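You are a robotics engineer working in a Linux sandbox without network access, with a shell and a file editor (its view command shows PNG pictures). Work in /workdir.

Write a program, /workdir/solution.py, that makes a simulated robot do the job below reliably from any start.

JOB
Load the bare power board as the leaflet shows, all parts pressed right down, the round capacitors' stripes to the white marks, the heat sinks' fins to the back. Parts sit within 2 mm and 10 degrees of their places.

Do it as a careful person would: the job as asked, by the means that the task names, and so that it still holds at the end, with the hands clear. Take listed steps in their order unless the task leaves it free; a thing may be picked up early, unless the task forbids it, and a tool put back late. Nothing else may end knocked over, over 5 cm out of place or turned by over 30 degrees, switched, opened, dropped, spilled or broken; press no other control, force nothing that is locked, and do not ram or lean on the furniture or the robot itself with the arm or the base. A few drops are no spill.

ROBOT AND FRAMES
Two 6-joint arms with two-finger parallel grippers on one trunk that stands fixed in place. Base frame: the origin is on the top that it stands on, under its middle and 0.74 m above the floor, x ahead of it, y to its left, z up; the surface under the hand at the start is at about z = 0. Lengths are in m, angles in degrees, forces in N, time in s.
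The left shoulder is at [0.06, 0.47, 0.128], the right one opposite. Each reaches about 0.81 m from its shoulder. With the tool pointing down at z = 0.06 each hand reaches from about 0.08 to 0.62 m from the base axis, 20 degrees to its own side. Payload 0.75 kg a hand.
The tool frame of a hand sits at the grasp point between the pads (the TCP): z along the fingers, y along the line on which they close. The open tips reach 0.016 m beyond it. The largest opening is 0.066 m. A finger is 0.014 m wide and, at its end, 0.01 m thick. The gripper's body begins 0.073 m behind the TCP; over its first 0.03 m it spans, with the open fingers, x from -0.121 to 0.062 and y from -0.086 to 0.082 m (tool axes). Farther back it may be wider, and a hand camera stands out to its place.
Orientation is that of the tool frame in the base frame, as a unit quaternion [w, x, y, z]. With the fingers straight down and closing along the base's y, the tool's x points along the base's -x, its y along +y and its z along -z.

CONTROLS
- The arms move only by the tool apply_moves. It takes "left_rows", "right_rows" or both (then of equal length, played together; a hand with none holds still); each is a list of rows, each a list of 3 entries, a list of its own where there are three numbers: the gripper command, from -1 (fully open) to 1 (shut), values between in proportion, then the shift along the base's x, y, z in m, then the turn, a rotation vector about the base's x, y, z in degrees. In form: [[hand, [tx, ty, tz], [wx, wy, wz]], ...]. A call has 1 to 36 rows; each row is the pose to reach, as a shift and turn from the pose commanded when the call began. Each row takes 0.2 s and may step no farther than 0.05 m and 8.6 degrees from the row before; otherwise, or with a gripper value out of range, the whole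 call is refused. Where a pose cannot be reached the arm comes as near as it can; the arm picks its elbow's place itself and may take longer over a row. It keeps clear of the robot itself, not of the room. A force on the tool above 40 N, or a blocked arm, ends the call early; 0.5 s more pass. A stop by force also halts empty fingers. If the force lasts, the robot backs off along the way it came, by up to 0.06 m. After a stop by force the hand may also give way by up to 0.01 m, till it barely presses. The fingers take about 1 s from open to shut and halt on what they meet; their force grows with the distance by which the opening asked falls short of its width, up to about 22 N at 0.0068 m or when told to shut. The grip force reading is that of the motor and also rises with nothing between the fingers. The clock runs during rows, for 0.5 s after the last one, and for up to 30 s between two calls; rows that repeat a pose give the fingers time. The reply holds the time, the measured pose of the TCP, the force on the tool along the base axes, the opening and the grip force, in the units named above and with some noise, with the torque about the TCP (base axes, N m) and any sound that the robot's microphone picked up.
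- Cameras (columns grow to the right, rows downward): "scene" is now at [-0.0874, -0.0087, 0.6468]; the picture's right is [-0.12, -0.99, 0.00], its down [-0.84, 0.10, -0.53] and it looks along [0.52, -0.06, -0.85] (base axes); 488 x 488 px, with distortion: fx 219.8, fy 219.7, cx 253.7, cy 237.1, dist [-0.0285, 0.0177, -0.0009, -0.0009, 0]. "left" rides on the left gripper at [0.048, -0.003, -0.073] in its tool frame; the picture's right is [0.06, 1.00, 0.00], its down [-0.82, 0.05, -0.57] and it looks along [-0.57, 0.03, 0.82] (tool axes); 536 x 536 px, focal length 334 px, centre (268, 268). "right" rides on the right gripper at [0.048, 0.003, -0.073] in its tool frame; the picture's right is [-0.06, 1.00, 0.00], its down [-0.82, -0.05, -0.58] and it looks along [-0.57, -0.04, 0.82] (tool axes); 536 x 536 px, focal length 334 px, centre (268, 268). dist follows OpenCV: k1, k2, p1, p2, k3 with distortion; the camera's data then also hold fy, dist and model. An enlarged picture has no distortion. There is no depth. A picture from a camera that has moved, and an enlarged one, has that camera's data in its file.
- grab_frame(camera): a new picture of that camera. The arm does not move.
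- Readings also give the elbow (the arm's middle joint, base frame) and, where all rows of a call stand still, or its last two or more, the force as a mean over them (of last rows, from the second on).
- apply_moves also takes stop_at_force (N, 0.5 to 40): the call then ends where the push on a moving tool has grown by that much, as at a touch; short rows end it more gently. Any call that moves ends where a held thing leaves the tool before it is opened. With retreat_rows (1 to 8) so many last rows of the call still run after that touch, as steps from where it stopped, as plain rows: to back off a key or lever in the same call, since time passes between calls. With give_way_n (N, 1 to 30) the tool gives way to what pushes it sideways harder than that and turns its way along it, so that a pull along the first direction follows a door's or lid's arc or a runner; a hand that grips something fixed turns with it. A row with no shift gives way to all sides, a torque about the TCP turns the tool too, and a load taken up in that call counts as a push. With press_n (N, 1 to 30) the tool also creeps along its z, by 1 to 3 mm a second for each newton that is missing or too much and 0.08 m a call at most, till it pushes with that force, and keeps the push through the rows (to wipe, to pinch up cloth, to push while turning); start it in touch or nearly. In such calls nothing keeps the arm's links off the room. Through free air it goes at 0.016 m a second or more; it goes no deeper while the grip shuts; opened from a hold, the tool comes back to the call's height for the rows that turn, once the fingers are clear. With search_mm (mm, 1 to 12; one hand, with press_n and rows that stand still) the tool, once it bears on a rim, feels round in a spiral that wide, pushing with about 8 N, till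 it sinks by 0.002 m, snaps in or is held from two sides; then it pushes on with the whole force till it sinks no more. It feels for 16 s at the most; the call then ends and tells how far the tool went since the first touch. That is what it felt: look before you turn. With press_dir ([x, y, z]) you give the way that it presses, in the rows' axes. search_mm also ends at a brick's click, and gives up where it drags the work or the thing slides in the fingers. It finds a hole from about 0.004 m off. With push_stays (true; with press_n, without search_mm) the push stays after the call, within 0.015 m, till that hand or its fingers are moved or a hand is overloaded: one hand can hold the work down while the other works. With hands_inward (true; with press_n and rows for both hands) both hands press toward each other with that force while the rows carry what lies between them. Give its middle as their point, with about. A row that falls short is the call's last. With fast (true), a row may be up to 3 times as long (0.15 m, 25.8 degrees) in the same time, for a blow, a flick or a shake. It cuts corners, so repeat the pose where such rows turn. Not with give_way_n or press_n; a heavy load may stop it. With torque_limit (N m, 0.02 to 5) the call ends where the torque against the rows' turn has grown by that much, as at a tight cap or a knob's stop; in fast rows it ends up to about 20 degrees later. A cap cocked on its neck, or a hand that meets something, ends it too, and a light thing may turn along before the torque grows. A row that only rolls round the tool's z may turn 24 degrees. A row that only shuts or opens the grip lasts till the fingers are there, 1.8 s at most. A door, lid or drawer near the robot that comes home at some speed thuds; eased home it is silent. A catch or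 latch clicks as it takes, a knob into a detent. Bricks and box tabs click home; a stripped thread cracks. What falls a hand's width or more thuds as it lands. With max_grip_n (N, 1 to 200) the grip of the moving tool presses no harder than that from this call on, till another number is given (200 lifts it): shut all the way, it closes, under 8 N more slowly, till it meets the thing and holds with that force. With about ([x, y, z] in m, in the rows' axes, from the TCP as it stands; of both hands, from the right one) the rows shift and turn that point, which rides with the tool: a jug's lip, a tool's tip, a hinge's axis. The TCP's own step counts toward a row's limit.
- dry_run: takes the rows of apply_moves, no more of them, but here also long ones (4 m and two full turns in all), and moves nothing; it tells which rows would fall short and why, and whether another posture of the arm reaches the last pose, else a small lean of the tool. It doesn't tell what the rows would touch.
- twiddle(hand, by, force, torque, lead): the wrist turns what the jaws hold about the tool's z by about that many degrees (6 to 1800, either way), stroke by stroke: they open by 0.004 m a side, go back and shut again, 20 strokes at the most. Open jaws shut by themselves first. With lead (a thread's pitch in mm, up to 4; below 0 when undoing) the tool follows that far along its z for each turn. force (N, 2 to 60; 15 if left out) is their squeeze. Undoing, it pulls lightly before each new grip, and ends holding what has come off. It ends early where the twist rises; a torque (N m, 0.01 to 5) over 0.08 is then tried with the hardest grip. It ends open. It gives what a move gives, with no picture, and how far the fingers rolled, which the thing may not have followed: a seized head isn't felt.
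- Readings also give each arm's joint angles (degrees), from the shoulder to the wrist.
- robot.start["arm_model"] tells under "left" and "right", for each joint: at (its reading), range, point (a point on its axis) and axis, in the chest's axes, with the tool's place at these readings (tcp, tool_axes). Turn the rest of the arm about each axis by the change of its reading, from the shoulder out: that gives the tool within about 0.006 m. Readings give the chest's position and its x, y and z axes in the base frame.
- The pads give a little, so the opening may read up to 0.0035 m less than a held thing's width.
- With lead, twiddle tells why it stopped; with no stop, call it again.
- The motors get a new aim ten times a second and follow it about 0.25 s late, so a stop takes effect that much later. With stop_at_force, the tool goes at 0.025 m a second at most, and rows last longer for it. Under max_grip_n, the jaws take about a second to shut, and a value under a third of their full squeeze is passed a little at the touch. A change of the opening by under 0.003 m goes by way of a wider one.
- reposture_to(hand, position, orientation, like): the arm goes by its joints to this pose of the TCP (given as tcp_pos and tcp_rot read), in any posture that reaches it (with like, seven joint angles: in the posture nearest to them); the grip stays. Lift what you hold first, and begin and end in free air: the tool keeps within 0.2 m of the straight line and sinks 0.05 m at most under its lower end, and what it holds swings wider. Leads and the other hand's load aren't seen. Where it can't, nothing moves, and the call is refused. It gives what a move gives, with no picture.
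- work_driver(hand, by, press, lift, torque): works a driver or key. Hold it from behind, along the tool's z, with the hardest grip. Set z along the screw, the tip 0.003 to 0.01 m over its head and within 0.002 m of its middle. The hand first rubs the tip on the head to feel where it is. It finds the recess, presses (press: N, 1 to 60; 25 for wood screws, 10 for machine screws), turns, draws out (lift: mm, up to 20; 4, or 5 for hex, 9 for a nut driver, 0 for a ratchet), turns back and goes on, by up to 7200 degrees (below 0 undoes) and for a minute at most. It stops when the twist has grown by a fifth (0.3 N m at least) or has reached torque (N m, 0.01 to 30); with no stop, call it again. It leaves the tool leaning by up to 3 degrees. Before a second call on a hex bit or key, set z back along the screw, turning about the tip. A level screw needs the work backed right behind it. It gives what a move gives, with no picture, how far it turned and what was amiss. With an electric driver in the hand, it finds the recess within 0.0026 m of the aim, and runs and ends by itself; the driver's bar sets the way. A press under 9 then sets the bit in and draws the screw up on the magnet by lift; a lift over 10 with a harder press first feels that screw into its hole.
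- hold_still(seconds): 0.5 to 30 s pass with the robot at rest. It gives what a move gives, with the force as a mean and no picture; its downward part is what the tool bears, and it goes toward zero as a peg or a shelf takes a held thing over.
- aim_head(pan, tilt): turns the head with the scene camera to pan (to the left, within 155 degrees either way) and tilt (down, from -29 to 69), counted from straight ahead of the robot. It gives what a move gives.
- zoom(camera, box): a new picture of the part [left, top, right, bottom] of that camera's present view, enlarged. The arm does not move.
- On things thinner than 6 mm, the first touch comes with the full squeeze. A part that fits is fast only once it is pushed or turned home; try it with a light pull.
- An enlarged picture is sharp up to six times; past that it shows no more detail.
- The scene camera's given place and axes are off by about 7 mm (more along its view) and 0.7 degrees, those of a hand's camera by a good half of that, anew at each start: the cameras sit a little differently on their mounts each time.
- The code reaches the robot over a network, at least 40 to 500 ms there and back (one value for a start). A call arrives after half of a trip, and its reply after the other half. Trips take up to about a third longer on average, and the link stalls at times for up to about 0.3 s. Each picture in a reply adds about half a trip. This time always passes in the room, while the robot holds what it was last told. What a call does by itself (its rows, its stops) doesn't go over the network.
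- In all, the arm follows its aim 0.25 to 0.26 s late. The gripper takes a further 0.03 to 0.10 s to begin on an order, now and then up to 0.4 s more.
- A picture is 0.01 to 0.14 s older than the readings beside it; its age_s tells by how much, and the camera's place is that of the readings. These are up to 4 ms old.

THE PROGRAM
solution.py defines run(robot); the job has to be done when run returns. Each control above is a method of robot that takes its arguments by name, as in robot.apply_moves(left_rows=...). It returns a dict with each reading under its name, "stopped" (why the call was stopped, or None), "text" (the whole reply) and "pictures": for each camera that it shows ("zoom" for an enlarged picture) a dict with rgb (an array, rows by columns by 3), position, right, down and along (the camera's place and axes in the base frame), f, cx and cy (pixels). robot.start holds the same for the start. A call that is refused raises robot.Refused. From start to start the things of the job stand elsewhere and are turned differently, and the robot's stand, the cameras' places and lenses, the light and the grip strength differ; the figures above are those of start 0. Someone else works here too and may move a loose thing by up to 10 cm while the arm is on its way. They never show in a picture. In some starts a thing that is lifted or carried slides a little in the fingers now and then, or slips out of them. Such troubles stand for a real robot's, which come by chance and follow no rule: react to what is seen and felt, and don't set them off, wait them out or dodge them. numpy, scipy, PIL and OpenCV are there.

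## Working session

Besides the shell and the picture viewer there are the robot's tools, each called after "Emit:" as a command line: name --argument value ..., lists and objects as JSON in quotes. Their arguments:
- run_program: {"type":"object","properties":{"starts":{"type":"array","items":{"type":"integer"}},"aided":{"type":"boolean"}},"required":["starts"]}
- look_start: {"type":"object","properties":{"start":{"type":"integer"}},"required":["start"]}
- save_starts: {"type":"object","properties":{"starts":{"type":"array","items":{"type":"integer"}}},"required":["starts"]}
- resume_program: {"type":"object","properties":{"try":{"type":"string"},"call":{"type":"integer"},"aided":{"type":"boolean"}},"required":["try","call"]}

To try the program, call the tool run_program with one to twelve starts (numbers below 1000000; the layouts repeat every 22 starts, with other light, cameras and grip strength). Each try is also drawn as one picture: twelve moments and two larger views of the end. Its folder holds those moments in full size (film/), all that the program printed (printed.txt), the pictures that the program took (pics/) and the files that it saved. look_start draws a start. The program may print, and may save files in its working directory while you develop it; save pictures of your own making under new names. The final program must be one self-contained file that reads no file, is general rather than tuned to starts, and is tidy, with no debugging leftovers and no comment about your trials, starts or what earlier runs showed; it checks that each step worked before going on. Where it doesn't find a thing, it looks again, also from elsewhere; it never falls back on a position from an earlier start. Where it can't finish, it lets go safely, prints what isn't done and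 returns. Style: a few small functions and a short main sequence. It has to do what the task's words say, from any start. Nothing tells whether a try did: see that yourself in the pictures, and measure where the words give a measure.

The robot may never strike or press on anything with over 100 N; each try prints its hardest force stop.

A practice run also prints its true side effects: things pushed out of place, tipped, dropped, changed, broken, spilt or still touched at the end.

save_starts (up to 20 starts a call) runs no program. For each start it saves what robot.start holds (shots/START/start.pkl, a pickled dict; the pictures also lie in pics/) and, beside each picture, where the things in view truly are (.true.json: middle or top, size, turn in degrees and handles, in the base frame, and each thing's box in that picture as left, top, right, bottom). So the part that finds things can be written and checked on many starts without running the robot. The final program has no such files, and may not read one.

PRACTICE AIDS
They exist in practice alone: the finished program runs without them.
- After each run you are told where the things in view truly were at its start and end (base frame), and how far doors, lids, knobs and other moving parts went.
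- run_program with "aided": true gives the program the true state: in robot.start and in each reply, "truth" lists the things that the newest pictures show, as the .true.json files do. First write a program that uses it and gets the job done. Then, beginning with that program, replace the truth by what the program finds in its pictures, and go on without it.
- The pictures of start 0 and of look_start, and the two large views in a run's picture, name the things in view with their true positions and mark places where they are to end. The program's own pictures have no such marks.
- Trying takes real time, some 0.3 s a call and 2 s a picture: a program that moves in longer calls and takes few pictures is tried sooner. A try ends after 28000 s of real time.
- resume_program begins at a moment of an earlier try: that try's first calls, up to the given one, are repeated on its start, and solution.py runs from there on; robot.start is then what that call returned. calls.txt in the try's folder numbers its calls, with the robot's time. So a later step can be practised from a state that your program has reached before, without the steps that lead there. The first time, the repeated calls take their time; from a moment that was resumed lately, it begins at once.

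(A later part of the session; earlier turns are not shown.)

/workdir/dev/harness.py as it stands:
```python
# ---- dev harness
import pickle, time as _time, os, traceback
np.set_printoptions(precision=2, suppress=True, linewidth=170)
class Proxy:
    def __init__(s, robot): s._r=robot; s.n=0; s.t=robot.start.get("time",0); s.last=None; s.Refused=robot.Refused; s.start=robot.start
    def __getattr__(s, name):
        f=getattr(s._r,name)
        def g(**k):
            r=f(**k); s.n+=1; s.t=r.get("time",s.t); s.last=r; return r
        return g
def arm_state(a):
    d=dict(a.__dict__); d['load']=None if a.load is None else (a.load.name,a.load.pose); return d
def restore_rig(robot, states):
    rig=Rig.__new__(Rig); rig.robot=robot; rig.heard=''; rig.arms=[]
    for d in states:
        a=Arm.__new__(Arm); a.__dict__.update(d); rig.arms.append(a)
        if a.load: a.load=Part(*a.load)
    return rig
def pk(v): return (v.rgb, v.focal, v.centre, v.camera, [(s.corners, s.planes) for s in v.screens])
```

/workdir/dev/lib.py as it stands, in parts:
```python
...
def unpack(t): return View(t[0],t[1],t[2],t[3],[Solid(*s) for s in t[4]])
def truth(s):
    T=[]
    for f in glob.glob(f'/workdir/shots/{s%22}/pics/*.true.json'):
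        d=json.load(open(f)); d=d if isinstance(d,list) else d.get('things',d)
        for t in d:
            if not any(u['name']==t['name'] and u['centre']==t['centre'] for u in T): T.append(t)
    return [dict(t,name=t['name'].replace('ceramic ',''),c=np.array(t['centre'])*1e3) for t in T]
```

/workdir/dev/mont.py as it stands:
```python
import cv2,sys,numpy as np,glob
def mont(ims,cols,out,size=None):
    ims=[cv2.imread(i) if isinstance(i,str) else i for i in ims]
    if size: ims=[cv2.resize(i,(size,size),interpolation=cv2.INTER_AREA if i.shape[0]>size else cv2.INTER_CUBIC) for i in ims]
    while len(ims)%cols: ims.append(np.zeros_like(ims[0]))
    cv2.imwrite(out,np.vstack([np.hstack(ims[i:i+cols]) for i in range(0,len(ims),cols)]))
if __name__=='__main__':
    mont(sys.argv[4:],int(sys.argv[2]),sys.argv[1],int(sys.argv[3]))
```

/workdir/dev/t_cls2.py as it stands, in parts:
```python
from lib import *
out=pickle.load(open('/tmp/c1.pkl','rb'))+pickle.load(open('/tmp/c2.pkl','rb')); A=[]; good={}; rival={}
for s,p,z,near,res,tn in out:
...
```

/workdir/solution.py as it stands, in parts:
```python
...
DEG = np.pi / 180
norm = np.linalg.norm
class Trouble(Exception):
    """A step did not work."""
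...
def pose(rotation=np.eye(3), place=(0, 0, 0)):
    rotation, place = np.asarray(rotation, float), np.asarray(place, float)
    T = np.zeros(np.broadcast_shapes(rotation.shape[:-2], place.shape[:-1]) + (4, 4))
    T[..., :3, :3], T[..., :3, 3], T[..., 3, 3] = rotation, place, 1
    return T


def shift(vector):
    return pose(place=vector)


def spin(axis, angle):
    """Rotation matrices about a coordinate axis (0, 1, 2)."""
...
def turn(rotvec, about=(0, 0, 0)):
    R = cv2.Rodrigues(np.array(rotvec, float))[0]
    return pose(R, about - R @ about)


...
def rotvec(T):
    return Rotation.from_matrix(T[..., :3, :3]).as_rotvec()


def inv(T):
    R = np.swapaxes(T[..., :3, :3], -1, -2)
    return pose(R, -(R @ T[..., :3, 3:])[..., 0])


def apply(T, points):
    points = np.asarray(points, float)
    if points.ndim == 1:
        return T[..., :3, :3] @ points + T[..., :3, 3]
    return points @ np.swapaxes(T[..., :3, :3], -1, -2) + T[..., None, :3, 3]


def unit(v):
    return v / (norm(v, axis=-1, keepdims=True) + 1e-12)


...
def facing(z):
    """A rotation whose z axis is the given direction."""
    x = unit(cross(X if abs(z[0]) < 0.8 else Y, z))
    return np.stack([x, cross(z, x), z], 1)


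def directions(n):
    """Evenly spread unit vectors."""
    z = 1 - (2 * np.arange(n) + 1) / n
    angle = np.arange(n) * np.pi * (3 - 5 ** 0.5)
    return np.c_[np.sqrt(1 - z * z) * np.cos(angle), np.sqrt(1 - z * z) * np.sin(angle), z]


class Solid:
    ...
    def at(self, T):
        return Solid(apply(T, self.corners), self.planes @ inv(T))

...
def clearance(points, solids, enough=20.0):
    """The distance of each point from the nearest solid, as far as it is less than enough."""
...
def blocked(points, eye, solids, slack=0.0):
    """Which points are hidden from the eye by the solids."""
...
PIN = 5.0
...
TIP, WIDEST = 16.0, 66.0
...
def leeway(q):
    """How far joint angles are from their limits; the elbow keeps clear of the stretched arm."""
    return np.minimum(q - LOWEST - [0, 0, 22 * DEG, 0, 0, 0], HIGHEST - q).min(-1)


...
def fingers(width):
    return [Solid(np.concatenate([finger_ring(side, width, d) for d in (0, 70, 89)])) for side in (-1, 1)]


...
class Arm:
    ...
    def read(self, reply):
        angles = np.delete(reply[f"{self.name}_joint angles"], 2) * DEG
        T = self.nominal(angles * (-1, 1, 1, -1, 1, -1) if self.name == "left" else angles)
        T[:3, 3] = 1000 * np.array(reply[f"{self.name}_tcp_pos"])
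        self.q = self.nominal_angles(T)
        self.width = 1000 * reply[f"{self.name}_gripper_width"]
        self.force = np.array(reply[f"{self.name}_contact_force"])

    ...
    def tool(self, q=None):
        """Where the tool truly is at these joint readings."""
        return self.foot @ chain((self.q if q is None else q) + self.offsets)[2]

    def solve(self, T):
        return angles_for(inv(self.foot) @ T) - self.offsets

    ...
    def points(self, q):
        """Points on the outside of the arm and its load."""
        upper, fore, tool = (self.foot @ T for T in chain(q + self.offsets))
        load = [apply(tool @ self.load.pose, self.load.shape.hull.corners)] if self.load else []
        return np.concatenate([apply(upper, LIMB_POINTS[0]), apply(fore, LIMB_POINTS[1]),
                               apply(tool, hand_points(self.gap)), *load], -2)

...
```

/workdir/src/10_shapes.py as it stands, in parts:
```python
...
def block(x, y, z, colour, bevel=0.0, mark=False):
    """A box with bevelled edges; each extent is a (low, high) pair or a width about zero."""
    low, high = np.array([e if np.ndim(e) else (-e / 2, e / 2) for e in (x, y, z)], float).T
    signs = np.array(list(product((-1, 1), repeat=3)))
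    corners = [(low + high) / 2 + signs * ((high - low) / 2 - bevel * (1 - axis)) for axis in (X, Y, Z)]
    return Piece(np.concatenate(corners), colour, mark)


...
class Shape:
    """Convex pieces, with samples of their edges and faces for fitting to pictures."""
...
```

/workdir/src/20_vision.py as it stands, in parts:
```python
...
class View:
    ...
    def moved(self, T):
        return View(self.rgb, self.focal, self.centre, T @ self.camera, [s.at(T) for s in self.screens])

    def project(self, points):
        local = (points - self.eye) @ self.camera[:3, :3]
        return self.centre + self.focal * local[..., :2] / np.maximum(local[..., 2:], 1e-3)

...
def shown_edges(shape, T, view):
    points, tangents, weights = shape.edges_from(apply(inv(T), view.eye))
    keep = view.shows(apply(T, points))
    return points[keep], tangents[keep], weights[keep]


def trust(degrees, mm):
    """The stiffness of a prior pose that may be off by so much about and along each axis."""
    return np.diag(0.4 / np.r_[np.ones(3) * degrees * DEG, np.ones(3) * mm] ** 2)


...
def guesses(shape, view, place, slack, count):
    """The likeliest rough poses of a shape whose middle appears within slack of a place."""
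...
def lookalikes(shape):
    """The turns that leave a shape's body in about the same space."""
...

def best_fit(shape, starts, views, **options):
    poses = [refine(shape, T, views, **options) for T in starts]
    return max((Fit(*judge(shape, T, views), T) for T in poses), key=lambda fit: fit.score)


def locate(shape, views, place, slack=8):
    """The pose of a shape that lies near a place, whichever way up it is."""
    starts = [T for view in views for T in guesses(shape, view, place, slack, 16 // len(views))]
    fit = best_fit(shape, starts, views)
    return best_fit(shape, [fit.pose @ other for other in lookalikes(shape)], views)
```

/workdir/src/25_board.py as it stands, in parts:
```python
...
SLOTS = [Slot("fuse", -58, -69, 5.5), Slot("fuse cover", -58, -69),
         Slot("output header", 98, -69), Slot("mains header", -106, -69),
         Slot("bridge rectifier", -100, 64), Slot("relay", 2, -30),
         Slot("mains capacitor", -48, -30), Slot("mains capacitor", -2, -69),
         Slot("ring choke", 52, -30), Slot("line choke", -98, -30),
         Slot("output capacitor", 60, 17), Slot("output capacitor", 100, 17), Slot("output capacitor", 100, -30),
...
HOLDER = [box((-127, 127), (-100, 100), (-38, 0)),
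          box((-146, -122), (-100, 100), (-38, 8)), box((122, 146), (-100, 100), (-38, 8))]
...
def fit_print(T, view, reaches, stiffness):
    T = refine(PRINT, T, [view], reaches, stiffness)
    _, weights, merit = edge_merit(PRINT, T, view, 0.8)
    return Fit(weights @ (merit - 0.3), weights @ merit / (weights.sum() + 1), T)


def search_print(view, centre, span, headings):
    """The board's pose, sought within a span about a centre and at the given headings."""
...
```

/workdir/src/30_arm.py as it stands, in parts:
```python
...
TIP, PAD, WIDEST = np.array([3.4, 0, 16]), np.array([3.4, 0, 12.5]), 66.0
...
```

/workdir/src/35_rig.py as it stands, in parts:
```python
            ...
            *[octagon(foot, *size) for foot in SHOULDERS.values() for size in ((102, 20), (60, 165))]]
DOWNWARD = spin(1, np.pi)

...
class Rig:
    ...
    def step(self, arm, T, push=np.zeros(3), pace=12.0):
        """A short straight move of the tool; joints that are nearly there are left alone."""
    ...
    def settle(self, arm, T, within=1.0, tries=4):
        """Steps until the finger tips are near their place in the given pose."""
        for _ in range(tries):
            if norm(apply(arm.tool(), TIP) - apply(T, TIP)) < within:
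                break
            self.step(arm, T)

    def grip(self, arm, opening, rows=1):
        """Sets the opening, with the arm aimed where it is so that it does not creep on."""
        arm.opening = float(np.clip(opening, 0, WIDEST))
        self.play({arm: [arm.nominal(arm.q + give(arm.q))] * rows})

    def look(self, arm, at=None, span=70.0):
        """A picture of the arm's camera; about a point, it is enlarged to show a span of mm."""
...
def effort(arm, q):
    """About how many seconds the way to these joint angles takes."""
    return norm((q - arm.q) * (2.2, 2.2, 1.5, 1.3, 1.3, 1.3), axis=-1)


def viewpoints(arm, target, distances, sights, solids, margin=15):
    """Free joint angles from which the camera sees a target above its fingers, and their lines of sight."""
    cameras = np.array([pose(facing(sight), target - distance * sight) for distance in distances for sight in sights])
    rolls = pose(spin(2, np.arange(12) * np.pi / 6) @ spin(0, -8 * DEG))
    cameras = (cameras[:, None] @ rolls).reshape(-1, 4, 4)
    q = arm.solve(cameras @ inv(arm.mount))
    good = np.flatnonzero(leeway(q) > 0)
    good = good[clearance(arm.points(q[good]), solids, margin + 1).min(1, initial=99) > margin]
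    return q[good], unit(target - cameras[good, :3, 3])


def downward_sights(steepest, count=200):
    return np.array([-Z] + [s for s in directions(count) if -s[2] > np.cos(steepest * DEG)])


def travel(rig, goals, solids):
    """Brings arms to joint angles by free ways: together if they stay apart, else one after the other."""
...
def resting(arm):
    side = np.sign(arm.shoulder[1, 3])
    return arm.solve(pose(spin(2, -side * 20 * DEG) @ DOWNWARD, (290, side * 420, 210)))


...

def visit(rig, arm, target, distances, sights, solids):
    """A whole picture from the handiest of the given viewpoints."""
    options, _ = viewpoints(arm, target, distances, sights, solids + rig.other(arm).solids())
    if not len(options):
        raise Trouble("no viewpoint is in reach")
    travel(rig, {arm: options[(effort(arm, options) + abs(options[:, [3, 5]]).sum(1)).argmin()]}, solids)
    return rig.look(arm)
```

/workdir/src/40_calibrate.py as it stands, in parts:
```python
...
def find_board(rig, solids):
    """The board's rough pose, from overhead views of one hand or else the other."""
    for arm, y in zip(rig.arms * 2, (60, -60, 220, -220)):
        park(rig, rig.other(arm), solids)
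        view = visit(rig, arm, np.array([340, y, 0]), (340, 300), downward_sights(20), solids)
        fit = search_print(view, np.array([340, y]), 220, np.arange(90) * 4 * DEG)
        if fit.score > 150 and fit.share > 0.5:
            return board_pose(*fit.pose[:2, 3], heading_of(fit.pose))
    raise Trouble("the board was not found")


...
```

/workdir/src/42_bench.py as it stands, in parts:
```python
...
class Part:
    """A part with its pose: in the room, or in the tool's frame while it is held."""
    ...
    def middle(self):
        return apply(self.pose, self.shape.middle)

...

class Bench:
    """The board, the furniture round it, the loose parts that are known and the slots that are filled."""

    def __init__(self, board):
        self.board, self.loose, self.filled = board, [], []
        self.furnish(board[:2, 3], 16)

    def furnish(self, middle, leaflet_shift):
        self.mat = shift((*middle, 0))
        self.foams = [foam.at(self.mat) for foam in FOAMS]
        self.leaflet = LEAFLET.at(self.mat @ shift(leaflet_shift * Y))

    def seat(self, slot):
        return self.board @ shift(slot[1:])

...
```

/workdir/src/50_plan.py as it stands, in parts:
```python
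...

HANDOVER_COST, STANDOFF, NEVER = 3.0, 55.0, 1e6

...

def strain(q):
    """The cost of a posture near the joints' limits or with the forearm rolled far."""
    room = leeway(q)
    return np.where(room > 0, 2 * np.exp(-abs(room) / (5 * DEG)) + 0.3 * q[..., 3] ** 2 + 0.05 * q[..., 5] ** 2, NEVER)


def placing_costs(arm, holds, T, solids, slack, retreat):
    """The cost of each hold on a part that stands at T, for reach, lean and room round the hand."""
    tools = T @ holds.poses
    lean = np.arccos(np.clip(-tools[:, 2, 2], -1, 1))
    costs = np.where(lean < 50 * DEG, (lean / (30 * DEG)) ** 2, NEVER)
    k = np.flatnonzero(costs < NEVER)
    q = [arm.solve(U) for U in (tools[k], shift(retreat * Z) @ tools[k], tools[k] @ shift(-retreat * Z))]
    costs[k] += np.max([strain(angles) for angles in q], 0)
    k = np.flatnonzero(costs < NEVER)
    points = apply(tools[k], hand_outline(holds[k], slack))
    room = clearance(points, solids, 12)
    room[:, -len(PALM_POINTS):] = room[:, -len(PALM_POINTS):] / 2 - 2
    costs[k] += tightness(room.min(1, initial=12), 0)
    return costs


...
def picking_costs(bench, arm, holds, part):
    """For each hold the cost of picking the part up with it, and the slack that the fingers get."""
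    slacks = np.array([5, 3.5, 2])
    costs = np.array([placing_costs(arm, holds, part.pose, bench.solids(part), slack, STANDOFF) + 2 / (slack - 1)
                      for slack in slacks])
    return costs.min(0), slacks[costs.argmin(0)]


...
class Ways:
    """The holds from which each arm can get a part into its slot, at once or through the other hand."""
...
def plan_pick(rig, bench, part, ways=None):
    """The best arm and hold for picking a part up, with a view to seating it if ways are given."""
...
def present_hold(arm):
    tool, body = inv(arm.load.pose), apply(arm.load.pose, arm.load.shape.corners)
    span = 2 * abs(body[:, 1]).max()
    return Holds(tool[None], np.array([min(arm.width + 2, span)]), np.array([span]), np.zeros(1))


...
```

```bash
cd /workdir && python3 - <<'E'
p='/workdir/src/50_plan.py'; s=open(p).read()
s=s.replace('''    slacks = np.array([5, 3.5, 2])
    costs = np.array([placing_costs(arm, holds, part.pose, bench.solids(part), slack, STANDOFF) + 2 / (slack - 1)
                      for slack in slacks])
''','''    solids, slacks = bench.solids(part), np.array([5, 3.5, 2])
    T = shift(-np.clip(hovering(part, solids), -2.5, 2.5) * Z) @ part.pose
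    costs = np.array([placing_costs(arm, holds, T, solids, slack, STANDOFF) + 2 / (slack - 1) for slack in slacks])
''')
open(p,'w').write(s)
p='/workdir/src/42_bench.py'; s=open(p).read()
s=s.replace('''

class Bench:''','''

def hovering(part, solids):
    """How far a part seems to float over the solids; pins that stick in the foam do not count."""
    gaps = clearance(apply(part.pose, part.shape.corners), solids)
    stuck = part.pose[2, 2] > 0.99 and gaps.min() < -2.5
    return gaps[part.shape.corners[:, 2] >= (0 if stuck else -PIN)].min()


class Bench:''')
open(p,'w').write(s)
p='/workdir/src/35_rig.py'; s=open(p).read()
i=s.index('def visit(')
s=s[:i]+'''def visit(rig, arm, target, distances, sights, solids):
    """Brings a camera to the handiest of the given viewpoints."""
    options, _ = viewpoints(arm, target, distances, sights, solids + rig.other(arm).solids())
    if not len(options):
        raise Trouble("no viewpoint is in reach")
    arm.opening = WIDEST
    travel(rig, {arm: options[(effort(arm, options) + strain(options)).argmin()]}, solids)
'''
s=s.replace('''def viewpoints(''','''def strain(q):
    """The cost of a posture near the joints' limits or with the forearm rolled far."""
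    room = leeway(q)
    return np.where(room > 0, 2 * np.exp(-abs(room) / (5 * DEG)) + 0.3 * q[..., 3] ** 2 + 0.05 * q[..., 5] ** 2, NEVER)


def viewpoints(''')
s=s.replace("DOWNWARD = spin(1, np.pi)","DOWNWARD, NEVER = spin(1, np.pi), 1e6")
open(p,'w').write(s)
p='/workdir/src/50_plan.py'; s=open(p).read()
i,j=s.index('def strain('),s.index('def placing_costs')
s=s[:i]+s[j:]
s=s.replace("HANDOVER_COST, STANDOFF, NEVER = 3.0, 55.0, 1e6","HANDOVER_COST, STANDOFF = 3.0, 55.0")
open(p,'w').write(s)
p='/workdir/src/40_calibrate.py'; s=open(p).read()
s=s.replace('''        view = visit(rig, arm, np.array([340, y, 0]), (340, 300), downward_sights(20), solids)
        fit = search_print(view,''','''        visit(rig, arm, np.array([340, y, 0]), (340, 300), downward_sights(20), solids)
        fit = search_print(rig.look(arm),''')
open(p,'w').write(s)
E
cat > src/60_skills.py <<'E'
# ---------------------------------------------------------------- handling a part

def close_view(rig, bench, arm, part, unlike=None):
    """An enlarged picture of a part from a free line of sight, well apart from another one if given."""
    solids = bench.solids(part)
    corners = apply(part.pose, part.shape.hull.corners)
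    corners = corners[corners[:, 2] > part.middle[2]]
    sights = [s for s in downward_sights(48) if unlike is None or s @ unlike < np.cos(38 * DEG)]
    hidden = np.array([blocked(corners, part.middle - 150 * s, solids, 2).mean() for s in sights])
    visit(rig, arm, part.middle, (130, 175), np.array(sights)[hidden <= np.median(hidden)], bench.no_go)
    view = rig.look(arm, part.middle, 2 * part.shape.radius + 36)
    view.screens += [p.solid for p in bench.seated] + [s.at(bench.board) for s in HOLDER[1:]]
    return view


def nearest_arm(rig, point):
    return min(rig.arms, key=lambda arm: norm(point - arm.shoulder[:3, 3]))


def examine(rig, bench, part):
    """Measures a loose part's pose from two sides."""
    arm, shape = nearest_arm(rig, part.middle), part.shape
    first = close_view(rig, bench, arm, part)
    part.pose = max(locate(shape, [first], part.middle, 14), best_fit(shape, [part.pose], [first]), key=score_of).pose
    second = close_view(rig, bench, arm, part, unit(part.middle - first.eye))
    views, line = [first, second], unit(part.middle - first.eye)
    starts = [shift(along * line) @ part.pose for along in (-6, -3, 0, 3, 6)] + guesses(shape, second, part.middle, 8, 6)
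    fit = best_fit(shape, starts, views)
    fit = best_fit(shape, [fit.pose @ other for other in lookalikes(shape)], views)
    note("examine", part, fit, views)
    if not convincing(fit, part.name):
        raise Trouble(f"the {part.name} is not where it was seen")
    part.pose = fit.pose


def seen_again(rig, arm, part):
    """The pose of a part that is already known well, as this arm's camera sees it now."""
    view = rig.look(arm, part.middle, 2 * part.shape.radius + 20)
    aside = facing(unit(part.middle - view.eye))[:, :2].T
    starts = [shift(move) @ part.pose for move in (0 * Z, *(3 * aside), *(-3 * aside))]
    fit = best_fit(part.shape, starts, [view], stiffness=trust(1.5, 1.5))
    note("again", part, fit, [view])
    return fit


def inspect(rig, arm):
    """Measures how the load lies between the fingers."""
    load = arm.load
    view = rig.look(arm, apply(arm.tool(), load.middle), 2 * load.shape.radius + 14).moved(inv(arm.tool()))
    starts = [turn(angle * DEG * Y, PAD) @ load.pose for angle in (0, -12, 12)]
    fit = best_fit(load.shape, starts, [view], stiffness=trust((4, 10, 4), (3, 0.7, 3)))
    note("inspect", load, fit, [view])
    load.pose = fit.pose


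def reach(rig, arm, goal, opening):
    """Slides the fingers round a part; goal() gives the tool's pose."""
    arm.opening = min(opening, WIDEST)
    rig.step(arm, goal() @ shift(-18 * Z))
    rig.settle(arm, goal() @ shift(-14 * Z), 1.3, 2)
    rig.settle(arm, goal(), 1.0, 3)


def pinch(rig, arm, name, goal, hold):
    """Shuts the fingers on a part and gives it as a load, squared up between them."""
    rig.grip(arm, 0)
    note("pinch", name, arm.width, hold.widths[0], inv(arm.tool()) @ goal)
    if not max(hold.widths[0] - 5, 1.2) < arm.width < hold.spans[0] + 2:
        raise Trouble(f"the fingers missed the {name}")
    slip = inv(arm.tool()) @ goal
    slip = shift((apply(slip, PAD) - PAD) * (1, 0, 1)) @ turn(rotvec(slip) * Y, PAD)
    return Part(name, slip @ inv(hold.poses[0]))


def pick(rig, bench, part, arm, hold):
    slack = picking_costs(bench, arm, hold, part)[1][0]
    arm.opening = WIDEST
    bring(rig, arm, arm.solve(part.pose @ hold.poses[0] @ shift(-STANDOFF * Z)), bench.no_go)
    fit = seen_again(rig, arm, part)
    if fit.share < 0.4:
        raise Trouble(f"the {part.name} has moved")
    part.pose, goal = fit.pose, fit.pose @ hold.poses[0]
    reach(rig, arm, lambda: goal, hold.spans[0] + 2 * slack)
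    arm.load = pinch(rig, arm, part.name, goal, hold)
    bench.loose.remove(part)
    rig.step(arm, shift(STANDOFF * Z) @ arm.tool())
    inspect(rig, arm)


def carried(arm):
    """An arm's load as it lies in the room."""
    return Part(arm.load.name, arm.tool() @ arm.load.pose)


def hand_over(rig, bench, giver, hold, meeting):
    taker = rig.other(giver)
    taker.opening = min(hold.spans[0] + 24, WIDEST)
    travel(rig, dict(zip((giver, taker), meeting)), bench.no_go)
    rig.grip(giver, 0)
    inspect(rig, giver)
    correction = seen_again(rig, taker, carried(giver)).pose @ inv(carried(giver).pose)

    def goal():
        return correction @ carried(giver).pose @ hold.poses[0]

    reach(rig, taker, goal, hold.spans[0] + 7)
    taker.load = pinch(rig, taker, giver.load.name, goal(), hold)
    opening, giver.load = present_hold(giver).spans[0] + 6, None
    rig.grip(giver, opening)
    rig.step(giver, giver.tool() @ shift(-STANDOFF * Z))
    inspect(rig, taker)
E
python3 - <<'E'
p='/workdir/src/20_vision.py'; s=open(p).read()
s=s.replace('''def best_fit(''','''def score_of(fit):
    return fit.score


def convincing(fit, name):
    return fit.score > 20 and fit.share > 0.45


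def best_fit(''').replace("key=lambda fit: fit.score)","key=score_of)")
open(p,'w').write(s)
p='/workdir/src/25_board.py'; s=open(p).read()
s=s.replace("key=lambda fit: fit.score)","key=score_of)")
open(p,'w').write(s)
p='/workdir/src/35_rig.py'; s=open(p).read()
s=s.replace('''def visit(''','''def bring(rig, arm, q, solids):
    """Brings an arm to joint angles; the other one withdraws if it is near the way there."""
    other, goals = rig.other(arm), {arm: q}
    if clearance(arm.points(np.linspace(arm.q, q, 6)), other.solids(), 60).min() < 50:
        goals[other] = resting(other)
    travel(rig, goals, solids)


def visit(''')
s=s.replace('''sights, solids + rig.other(arm).solids())
    if not len(options):''','''sights, solids)
    if not len(options):''').replace('''    travel(rig, {arm: options[(effort(arm, options) + strain(options)).argmin()]}, solids)''','''    bring(rig, arm, options[(effort(arm, options) + strain(options)).argmin()], solids)''')
open(p,'w').write(s)
p='/workdir/dev/build.py'
open(p,'w').write('''import glob,sys,re
fs=sorted(glob.glob('/workdir/src/*.py'))
txt='\\n\\n'.join(open(f).read() for f in fs)
if len(sys.argv)==1: txt=re.sub(r'(?m)^ *note\\(.*\\n','',txt)
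for extra in sys.argv[1:]: txt+='\\n\\n'+open(extra).read()
compile(txt,'solution.py','exec')
open('/workdir/solution.py','w').write(txt); print(len(txt.splitlines()),'lines')
''')
E
cat >> dev/harness.py <<'E'
ROBOT=[None]; COUNT=[0]
def overlay(view,items,text=''):
    im=view.rgb[...,::-1].copy()
    for shape,T in items:
        p,t,w=shown_edges(shape,T,view)
        for q,ww in zip(view.project(apply(T,p)),w):
            cv2.circle(im,(int(q[0]*16),int(q[1]*16)),16,(0,255,0) if ww>0.45 else (255,0,255),-1,cv2.LINE_AA,4)
    cv2.putText(im,text,(5,22),0,0.7,(0,0,255),2)
    return im
def fmt(x):
    if isinstance(x,np.ndarray) and x.shape==(4,4): return fmt(x[:3,3])+fmt(rotvec(x)/DEG)
    if isinstance(x,np.ndarray): return '('+' '.join('%.1f'%v for v in x.ravel())+')'
    return '%.2f'%x if isinstance(x,(float,np.floating)) else str(x)
def note(kind,*a):
    r=ROBOT[0]; head='%d %.0f %s'%(r.n,r.t,kind) if r else kind
    if len(a)==3 and isinstance(a[1],Fit):
        part,fit,views=a; d=fit.pose@inv(part.pose)
        print(head,part.name,'%.0f %.2f'%fit[:2],'at',fmt(apply(fit.pose,part.shape.middle)),'moved',fmt(apply(d,part.middle)-part.middle),fmt(rotvec(d)/DEG),flush=True)
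        os.makedirs('dbg',exist_ok=True)
        for k,v in enumerate(views):
            COUNT[0]+=1; name='dbg/%04d_%s'%(COUNT[0],kind)
            cv2.imwrite(name+'.jpg',overlay(v,[(part.shape,fit.pose)],'%d %s %.0f %.2f'%(r.n if r else 0,kind,*fit[:2])))
            pickle.dump((getattr(part,'name',''),part.pose,fit.pose,(cv2.imencode('.jpg',v.rgb,[1,97])[1],)+pk(v)[1:]),open(name+'.pkl','wb'))
    else: print(head,*map(fmt,a),flush=True)
def start_from(robot,path):
    robot=ROBOT[0]=Proxy(robot); board,st=pickle.load(open(path,'rb')); rig=restore_rig(robot,st)
    for a in rig.arms: a.checks=np.full(6,4.)
    return rig,Bench(board)
E
cat > dev/exp3.py <<'E'
def run(robot):
    rig,bench=start_from(robot,'/workdir/runs/011_start0/cal.pkl'); L,R=rig.arms; robot=rig.robot
    bench.furnish(bench.board[:2,3],10)
    part=Part('output capacitor',shift((345,-300,15))); bench.loose=[part]; slot=SLOTS[10]
    examine(rig,bench,part); ways=Ways(rig,bench,slot)
    c,arm,hold=plan_pick(rig,bench,part,ways); note('plan',c,arm.name,hold.poses[0])
    pick(rig,bench,part,arm,hold)
    S=bench.seat(slot); tool=lambda dz,off=0*Z: shift(dz*Z+off)@S@inv(arm.load.pose)
    bring(rig,arm,arm.solve(tool(40)),bench.no_go)
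    view=rig.look(arm); view.screens.append(carried(arm).solid)
    fit=fit_print(bench.board,view,(2,1.5,1,1),trust((.2,.2,.3),(1,1,.5))); note('print',fit.score,fit.share,inv(bench.board)@fit.pose)
    bench.board=fit.pose; S=bench.seat(slot); inspect(rig,arm)
    sights=[s for s in directions(300) if -0.55<s[2]<-0.3]
    o,_=viewpoints(L,S[:3,3],(230,300),sights,bench.no_go+R.solids()); travel(rig,{L:o[strain(o).argmin()]},bench.no_go); rig.grip(L,66)
    def where(tag):
        note(tag,inv(S)@carried(arm).pose,arm.force,arm.width,[l for l in robot.last.get('text','').split('\n') if not l.startswith(('left','right','chest','head','time'))])
    def side():
        v=rig.look(L,S[:3,3]+10*Z,55); note('side',carried(arm),best_fit(part.shape,[carried(arm).pose],[v],stiffness=trust(5,1.5)),[v])
    for off in (3,2,1.4,0.8,0):
        o=off*S[:3,1]
        rig.step(arm,tool(10,o)); rig.settle(arm,tool(7,o),0.6,5); where('above'); 
        if off==3: side()
        rig.step(arm,tool(1,o)); where('down'); side(); inspect(rig,arm)
        if (inv(S)@carried(arm).pose)[2,3]<3: break
    for f in (0,5,10,15,22):
        rig.step(arm,tool(-1),push=-f*Z); where('push %d'%f); side()
    inspect(rig,arm)
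    rig.step(arm,tool(0)); rig.grip(arm,22); where('open'); side(); P=carried(arm); arm.load=None
    rig.step(arm,shift(50*Z)@arm.tool()); seen_again(rig,arm,P); note('rel',inv(S)@seen_again(rig,arm,P).pose)
E
python3 dev/build.py dev/harness.py dev/exp3.py
```

```text
1727 lines
```

Emit:
resume_program --try "011_start0" --call 32

```text
start 0: the program ran to its end; ended at 167 s after 78 calls; force stops 0; side effects: none; picture: runs/013_start0/film.png
truly, at the start (base frame, m): bare power board middle [0.35, -0.085, 0.026], turned -90.0 degrees; main transformer middle [0.278, 0.377, 0.02], turned 163.0 degrees; standby transformer middle [0.53, -0.374, 0.012], turned -120.0 degrees; output capacitor middle [0.35, -0.3, 0.025], turned -90.0 degrees; output capacitor middle [0.319, -0.559, 0.008], turned -6.0 degrees; output capacitor middle [0.35, 0.215, 0.025], turned -90.0 degrees; line choke middle [0.498, 0.4, 0.009], turned 140.0 degrees; ring choke middle [0.13, -0.312, 0.012], turned -128.0 degrees; mains capacitor middle [0.499, -0.306, 0.013], turned 78.0 degrees; mains capacitor middle [0.216, -0.301, 0.017], turned -74.0 degrees; relay middle [0.168, -0.342, 0.011], turned 64.0 degrees; bridge rectifier middle [0.322, 0.347, 0.01], turned 91.0 degrees; mains header middle [0.243, 0.353, 0.012], turned 75.0 degrees; output header middle [0.429, -0.548, 0.005], turned -160.0 degrees; heat sink middle [0.523, 0.245, 0.017], turned 97.0 degrees; heat sink middle [0.182, -0.422, 0.012], turned -72.0 degrees
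truly, at the end (base frame, m): bare power board middle [0.35, -0.085, 0.026], turned -90.0 degrees; main transformer middle [0.278, 0.377, 0.02], turned 163.0 degrees; standby transformer middle [0.53, -0.374, 0.012], turned -120.0 degrees; output capacitor middle [0.367, -0.147, 0.047], turned -91.0 degrees; output capacitor middle [0.319, -0.559, 0.008], turned -6.0 degrees; output capacitor middle [0.35, 0.215, 0.025], turned -90.0 degrees; line choke middle [0.498, 0.4, 0.009], turned 140.0 degrees; ring choke middle [0.13, -0.312, 0.012], turned -128.0 degrees; mains capacitor middle [0.499, -0.306, 0.013], turned 78.0 degrees; mains capacitor middle [0.216, -0.301, 0.017], turned -74.0 degrees; relay middle [0.168, -0.342, 0.011], turned 64.0 degrees; bridge rectifier middle [0.322, 0.347, 0.01], turned 91.0 degrees; mains header middle [0.243, 0.353, 0.012], turned 75.0 degrees; output header middle [0.429, -0.548, 0.005], turned -160.0 degrees; heat sink middle [0.523, 0.245, 0.017], turned 97.0 degrees; heat sink middle [0.182, -0.422, 0.012], turned -72.0 degrees
4 8.9) 14.90 []
35 128 side output capacitor 23 0.74 at (365.9 -145.6 54.9) moved (0.1 -0.7 0.9) (-0.2 0.0 0.0)
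36 128 inspect output capacitor 63 0.87 at (3.7 0.4 12.9) moved (0.0 -0.0 -0.0) (0.0 -0.0 -0.0)
42 135 above (-0.0 2.1 6.9)(0.0 0.1 -0.1) (-4.8 -6.2 0.0) 14.90 []
43 136 down (-0.8 2.8 3.6)(0.3 0.3 -0.1) (1.1 2.0 11.5) 14.90 []
44 136 side output capacitor 10 0.51 at (364.8 -144.8 53.4) moved (-0.1 0.1 -0.2) (-0.3 0.0 -0.1)
45 136 inspect output capacitor 63 0.87 at (3.7 0.4 12.8) moved (0.0 0.0 -0.0) (0.0 0.1 0.0)
51 144 above (0.3 1.1 5.8)(0.0 -0.0 -0.1) (-7.5 -7.0 -1.6) 14.90 []
52 145 down (-1.0 2.4 3.6)(0.4 0.4 -0.1) (1.3 2.6 11.1) 14.90 []
53 145 side output capacitor 22 0.74 at (364.7 -145.2 54.5) moved (0.3 -0.5 0.9) (-0.6 0.0 0.1)
54 145 inspect output capacitor 64 0.87 at (3.8 0.4 12.8) moved (0.0 -0.0 0.0) (0.0 0.1 0.0)
58 150 above (0.1 0.3 6.9)(-0.0 0.1 -0.1) (-1.4 -2.2 -0.5) 14.90 []
59 151 down (-1.0 1.4 3.4)(0.2 0.4 -0.1) (1.5 1.6 11.2) 14.90 []
60 151 side output capacitor 24 0.77 at (363.6 -145.2 54.1) moved (0.1 -0.5 0.7) (-0.3 0.1 0.3)
61 151 inspect output capacitor 64 0.88 at (3.7 0.4 12.8) moved (-0.0 0.0 -0.0) (-0.0 -0.0 -0.0)
62 154 push 0 (-0.9 1.1 3.0)(0.3 0.4 -0.0) (0.1 2.0 13.6) 14.90 []
63 154 side output capacitor 23 0.75 at (363.4 -145.4 53.8) moved (0.1 -0.5 0.7) (-0.4 -0.0 0.1)
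64 155 push 5 (-0.4 0.4 -1.1)(0.3 0.3 0.0) (2.6 2.0 10.5) 14.90 []
65 155 side output capacitor 18 0.65 at (362.5 -145.3 48.8) moved (-0.0 0.0 -0.1) (-0.1 0.4 -0.1)
66 157 push 10 (-0.3 0.4 -1.1)(0.3 0.3 0.0) (-3.8 -3.0 8.1) 14.90 []
67 157 side output capacitor 18 0.65 at (362.6 -145.4 48.8) moved (0.0 0.0 -0.1) (0.0 0.2 -0.1)
68 158 push 15 (-0.3 0.4 -1.1)(-0.0 0.1 -0.0) (-5.1 -5.4 11.9) 14.90 []
69 158 side output capacitor 17 0.63 at (362.6 -145.3 48.8) moved (0.0 0.0 -0.1) (0.0 0.2 -0.0)
70 160 push 22 (-0.4 0.4 -1.2)(-0.0 0.1 -0.0) (3.7 3.1 14.7) 14.90 []
71 160 side output capacitor 17 0.64 at (362.6 -145.2 48.8) moved (0.1 0.0 -0.0) (0.0 0.3 -0.1)
72 160 inspect output capacitor 65 0.88 at (3.8 0.4 12.8) moved (0.0 -0.0 0.0) (0.0 0.1 -0.0)
74 164 open (-0.5 0.7 -0.8)(0.2 0.3 -0.0) (5.5 5.1 1.7) 21.70 []
75 164 side output capacitor 12 0.58 at (362.2 -145.6 49.3) moved (-0.6 -0.4 0.0) (0.3 0.7 0.1)
77 166 again output capacitor 67 0.88 at (362.5 -145.8 49.6) moved (-0.3 -0.6 0.3) (-0.1 0.2 -0.0)
78 166 again output capacitor 67 0.88 at (362.5 -145.7 49.6) moved (-0.3 -0.6 0.3) (-0.1 0.2 -0.1)
78 166 rel (0.0 0.4 -0.4)(0.1 0.2 -0.1)
```

```bash
cd /workdir && head -14 runs/013_start0/printed.txt; ls runs/013_start0/dbg/*.jpg | wc -l; python3 dev/mont.py /tmp/a.png 6 330 $(ls runs/013_start0/dbg/*.jpg | sed -n '1,8p;13,16p;17,18p;21,24p')
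```

```text
4 85 examine output capacitor 112 0.80 at (345.7 -298.9 28.0) moved (-1.1 -0.3 1.8) (0.0 0.0 -0.7)
4 85 plan 2.31 right (-2.3 2.5 24.5)(-165.0 71.9 0.0)
6 94 again output capacitor 66 0.87 at (345.7 -298.7 27.6) moved (0.0 0.1 -0.4) (0.1 -0.3 0.1)
12 102 pinch output capacitor 14.90 16.00 (1.2 0.7 0.4)(-0.1 0.5 -0.1)
14 104 inspect output capacitor 64 0.85 at (3.7 0.4 12.9) moved (-1.0 0.4 0.5) (0.1 0.1 -0.7)
16 107 print 197.49 0.87 (-0.3 -0.1 0.0)(0.0 -0.0 -0.0)
17 107 inspect output capacitor 65 0.86 at (3.7 0.4 12.9) moved (0.0 0.0 0.0) (-0.0 0.0 -0.2)
23 117 above (-0.3 2.9 6.7)(0.0 0.1 0.0) (1.9 0.8 -0.4) 14.90 []
24 117 side output capacitor 23 0.75 at (365.2 -145.9 57.6) moved (0.1 -0.6 0.9) (-0.6 -0.1 0.1)
25 119 down (-1.1 4.2 3.7)(0.4 0.3 0.1) (0.1 0.1 9.5) 14.90 []
26 119 side output capacitor 24 0.76 at (366.3 -145.3 54.6) moved (0.0 -0.7 0.9) (-0.1 0.2 0.1)
27 119 inspect output capacitor 63 0.87 at (3.7 0.4 12.9) moved (-0.0 0.0 0.0) (-0.1 -0.0 -0.1)
33 126 above (0.5 2.8 6.5)(0.1 0.1 -0.1) (-0.6 -0.2 -2.1) 14.90 []
34 128 down (-0.7 3.7 3.9)(0.3 0.3 -0.2) (0.9 0.4 8.9) 14.90 []
25
```

View /tmp/a.png

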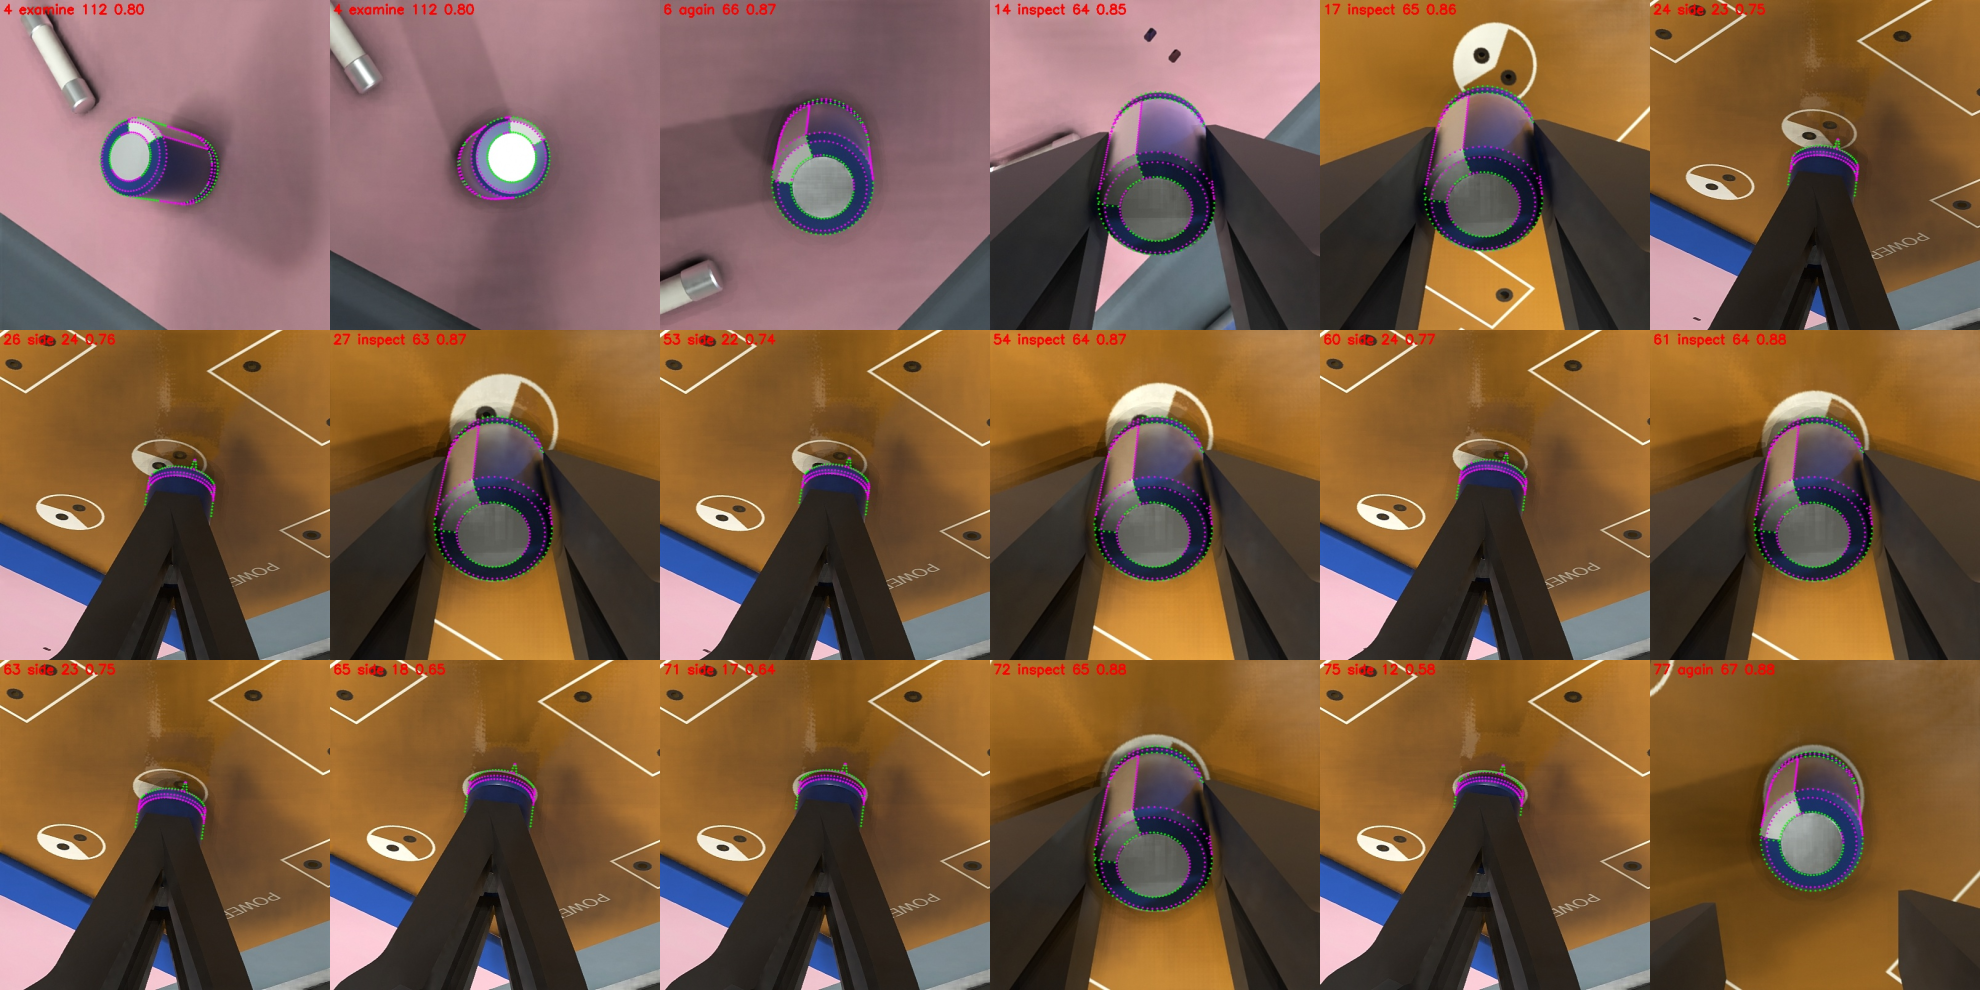

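```bash
cd /workdir/dev
cat > t_cov.py <<'E'
from lib import *
out=pickle.load(open('/tmp/c1.pkl','rb'))+pickle.load(open('/tmp/c2.pkl','rb')); A=[]
for s,p,z,near,res,tn in out:
    if tn['green']>40:
        v=unpack(z); c=v.project(p).astype(int); A.append(cv2.putText(np.pad(v.rgb[...,::-1],((200,200),(200,200),(0,0)))[c[1]:c[1]+400,c[0]:c[0]+400].copy(),str(s),(5,25),0,1,(0,0,255),2))
import glob
for s in(1,2,5,9):
    L=pickle.load(open(f'../runs/006_start{s}/log.pkl','rb')); print(type(L),len(L))
mont(A,5,'/tmp/a.png',400)
E
python3 t_cov.py; cat t_fit.py | head -14
```

```text
<class 'list'> 20
<class 'list'> 44
<class 'list'> 21
<class 'list'> 19
from lib import *
def items():
  out=[]
  for s in (1,2,5,9):
    L=pickle.load(open(f'/workdir/runs/006_start{s}/log.pkl','rb')); seen=[]
    for i,e in enumerate(L):
        if e['tag'].startswith('zoom'):
            k=e['key']
            if any(n==k['name'] and norm(np.array(c)-k['centre'])<0.02 for n,c in seen): continue
            seen.append((k['name'],k['centre'])); out.append((k['name'].replace('ceramic ',''),s,i,rawview(e['pic']),k))
  return sorted(out,key=lambda o:o[:3])
if __name__=='__main__':
  A=[];res={}
  for name,s,i,v,k in items():
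```

View /tmp/a.png

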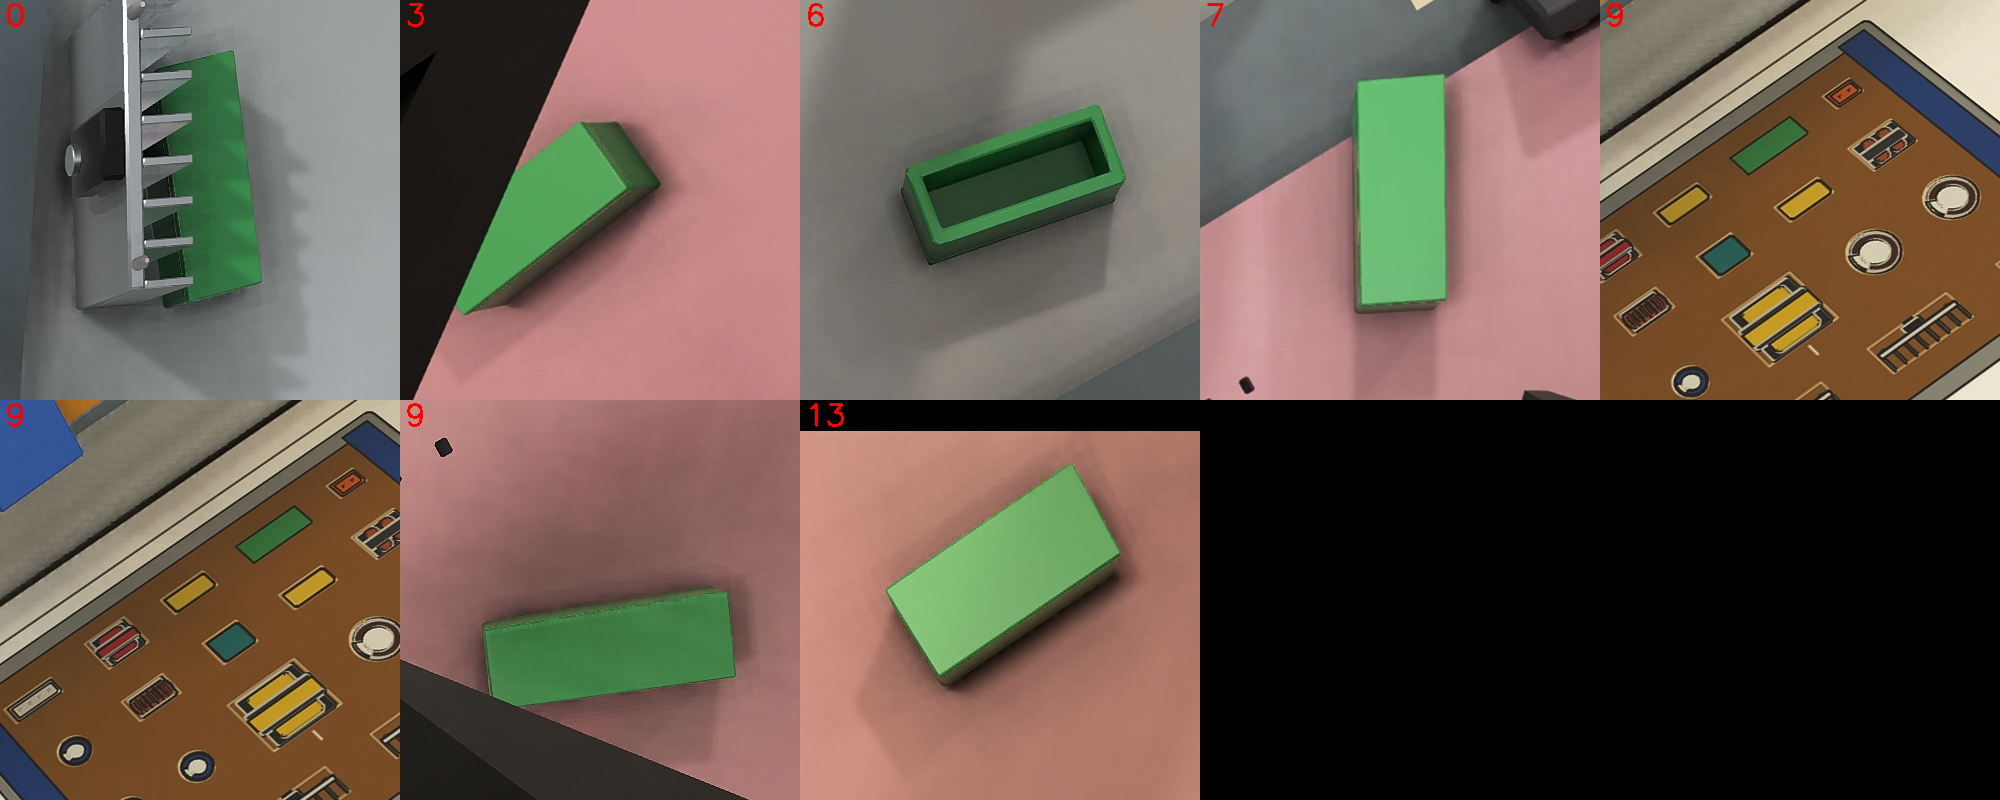

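```bash
cd /workdir/dev && python3 - <<'E'
from lib import *
for s in range(20):
    print(s,[(t['name'][:10],t['c'].astype(int).tolist(),(np.array(t['size'])*1e3).tolist(),t['tilt']) for t in truth(s) if 'fuse' in t['name']], [(t['c'].tolist(),t['yaw']) for t in truth(s) if 'board' in t['name']])
out=pickle.load(open('/tmp/c1.pkl','rb'))+pickle.load(open('/tmp/c2.pkl','rb'))
s,p,z,*_=[o for o in out if o[0]==6 and o[5]['green']>40][0]; v=unpack(z)
for a,b in((36,12),(35,11),(34.6,10.6),(34.2,10.2),(33.6,9.6),(34.6,9.6),(35,10)):
    sh=Shape([block(39,15,(0,13),'green',.6),block(a,b,(-.05,1),'hollow',mark=True)]); f=locate(sh,[v],p,14); print(a,b,f[:2],f.pose[2])
E
```

```text
0 [] [([350.0, -85.0, 26.0], -90.0)]
1 [] [([350.0, 15.0, 26.0], -90.0)]
2 [] [([350.0, 15.0, 26.0], -90.0)]
3 [] [([350.0, -35.0, 26.0], -90.0)]
4 [] [([350.0, 115.0, 26.0], -90.0)]
5 [('fuse', [259, -196, 18], [30.0, 6.0, 6.0], 0)] [([358.0, 22.0, 26.0], 99.0)]
6 [] [([350.0, -185.0, 26.0], -90.0)]
7 [] [([335.0, 124.0, 26.0], 80.0)]
8 [] [([350.0, 15.0, 26.0], -90.0)]
9 [] [([403.0, 23.0, 26.0], -88.0)]
10 [] [([350.0, 15.0, 26.0], -90.0)]
11 [] [([350.0, 115.0, 26.0], -90.0)]
12 [] [([300.0, 165.0, 26.0], -90.0)]
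13 [('fuse', [433, 165, 10], [30.0, 6.0, 6.0], 0), ('fuse cover', [328, 295, 22], [39.0, 15.0, 13.0], 0)] [([300.0, 65.0, 26.0], -90.0)]
14 [] [([350.0, 115.0, 26.0], -90.0)]
15 [] [([350.0, 65.0, 26.0], -90.0)]
16 [] [([350.0, 15.0, 26.0], -90.0)]
17 [] [([350.0, 15.0, 26.0], -90.0)]
18 [] [([341.0, 105.0, 26.0], -90.0)]
19 [('fuse', [484, -44, 10], [30.0, 6.0, 6.0], 0), ('fuse cover', [398, 298, 22], [39.0, 15.0, 13.0], 0)] [([350.0, 15.0, 26.0], -90.0)]
36 12 (np.float64(80.49306406532207), np.float64(0.8312063236444038)) [0.   0.01 1.   3.59]
35 11 (np.float64(81.69861672575155), np.float64(0.8365690524556793)) [0.   0.02 1.   3.07]
34.6 10.6 (np.float64(91.28259072010867), np.float64(0.7344717591754107)) [ 0.02 -0.02 -1.   15.42]
34.2 10.2 (np.float64(57.58636576165333), np.float64(0.5803725018103347)) [-0.58  0.05 -0.81 15.71]
33.6 9.6 (np.float64(63.83317918706058), np.float64(0.6212504203619227)) [-0.02  0.47 -0.88 18.26]
34.6 9.6 (np.float64(95.23974882373523), np.float64(0.7502110070176236)) [-0.03 -0.   -1.   17.62]
35 10 (np.float64(42.69150832797693), np.float64(0.5440815693501122)) [ 0.58  0.06 -0.81 17.3 ]
```

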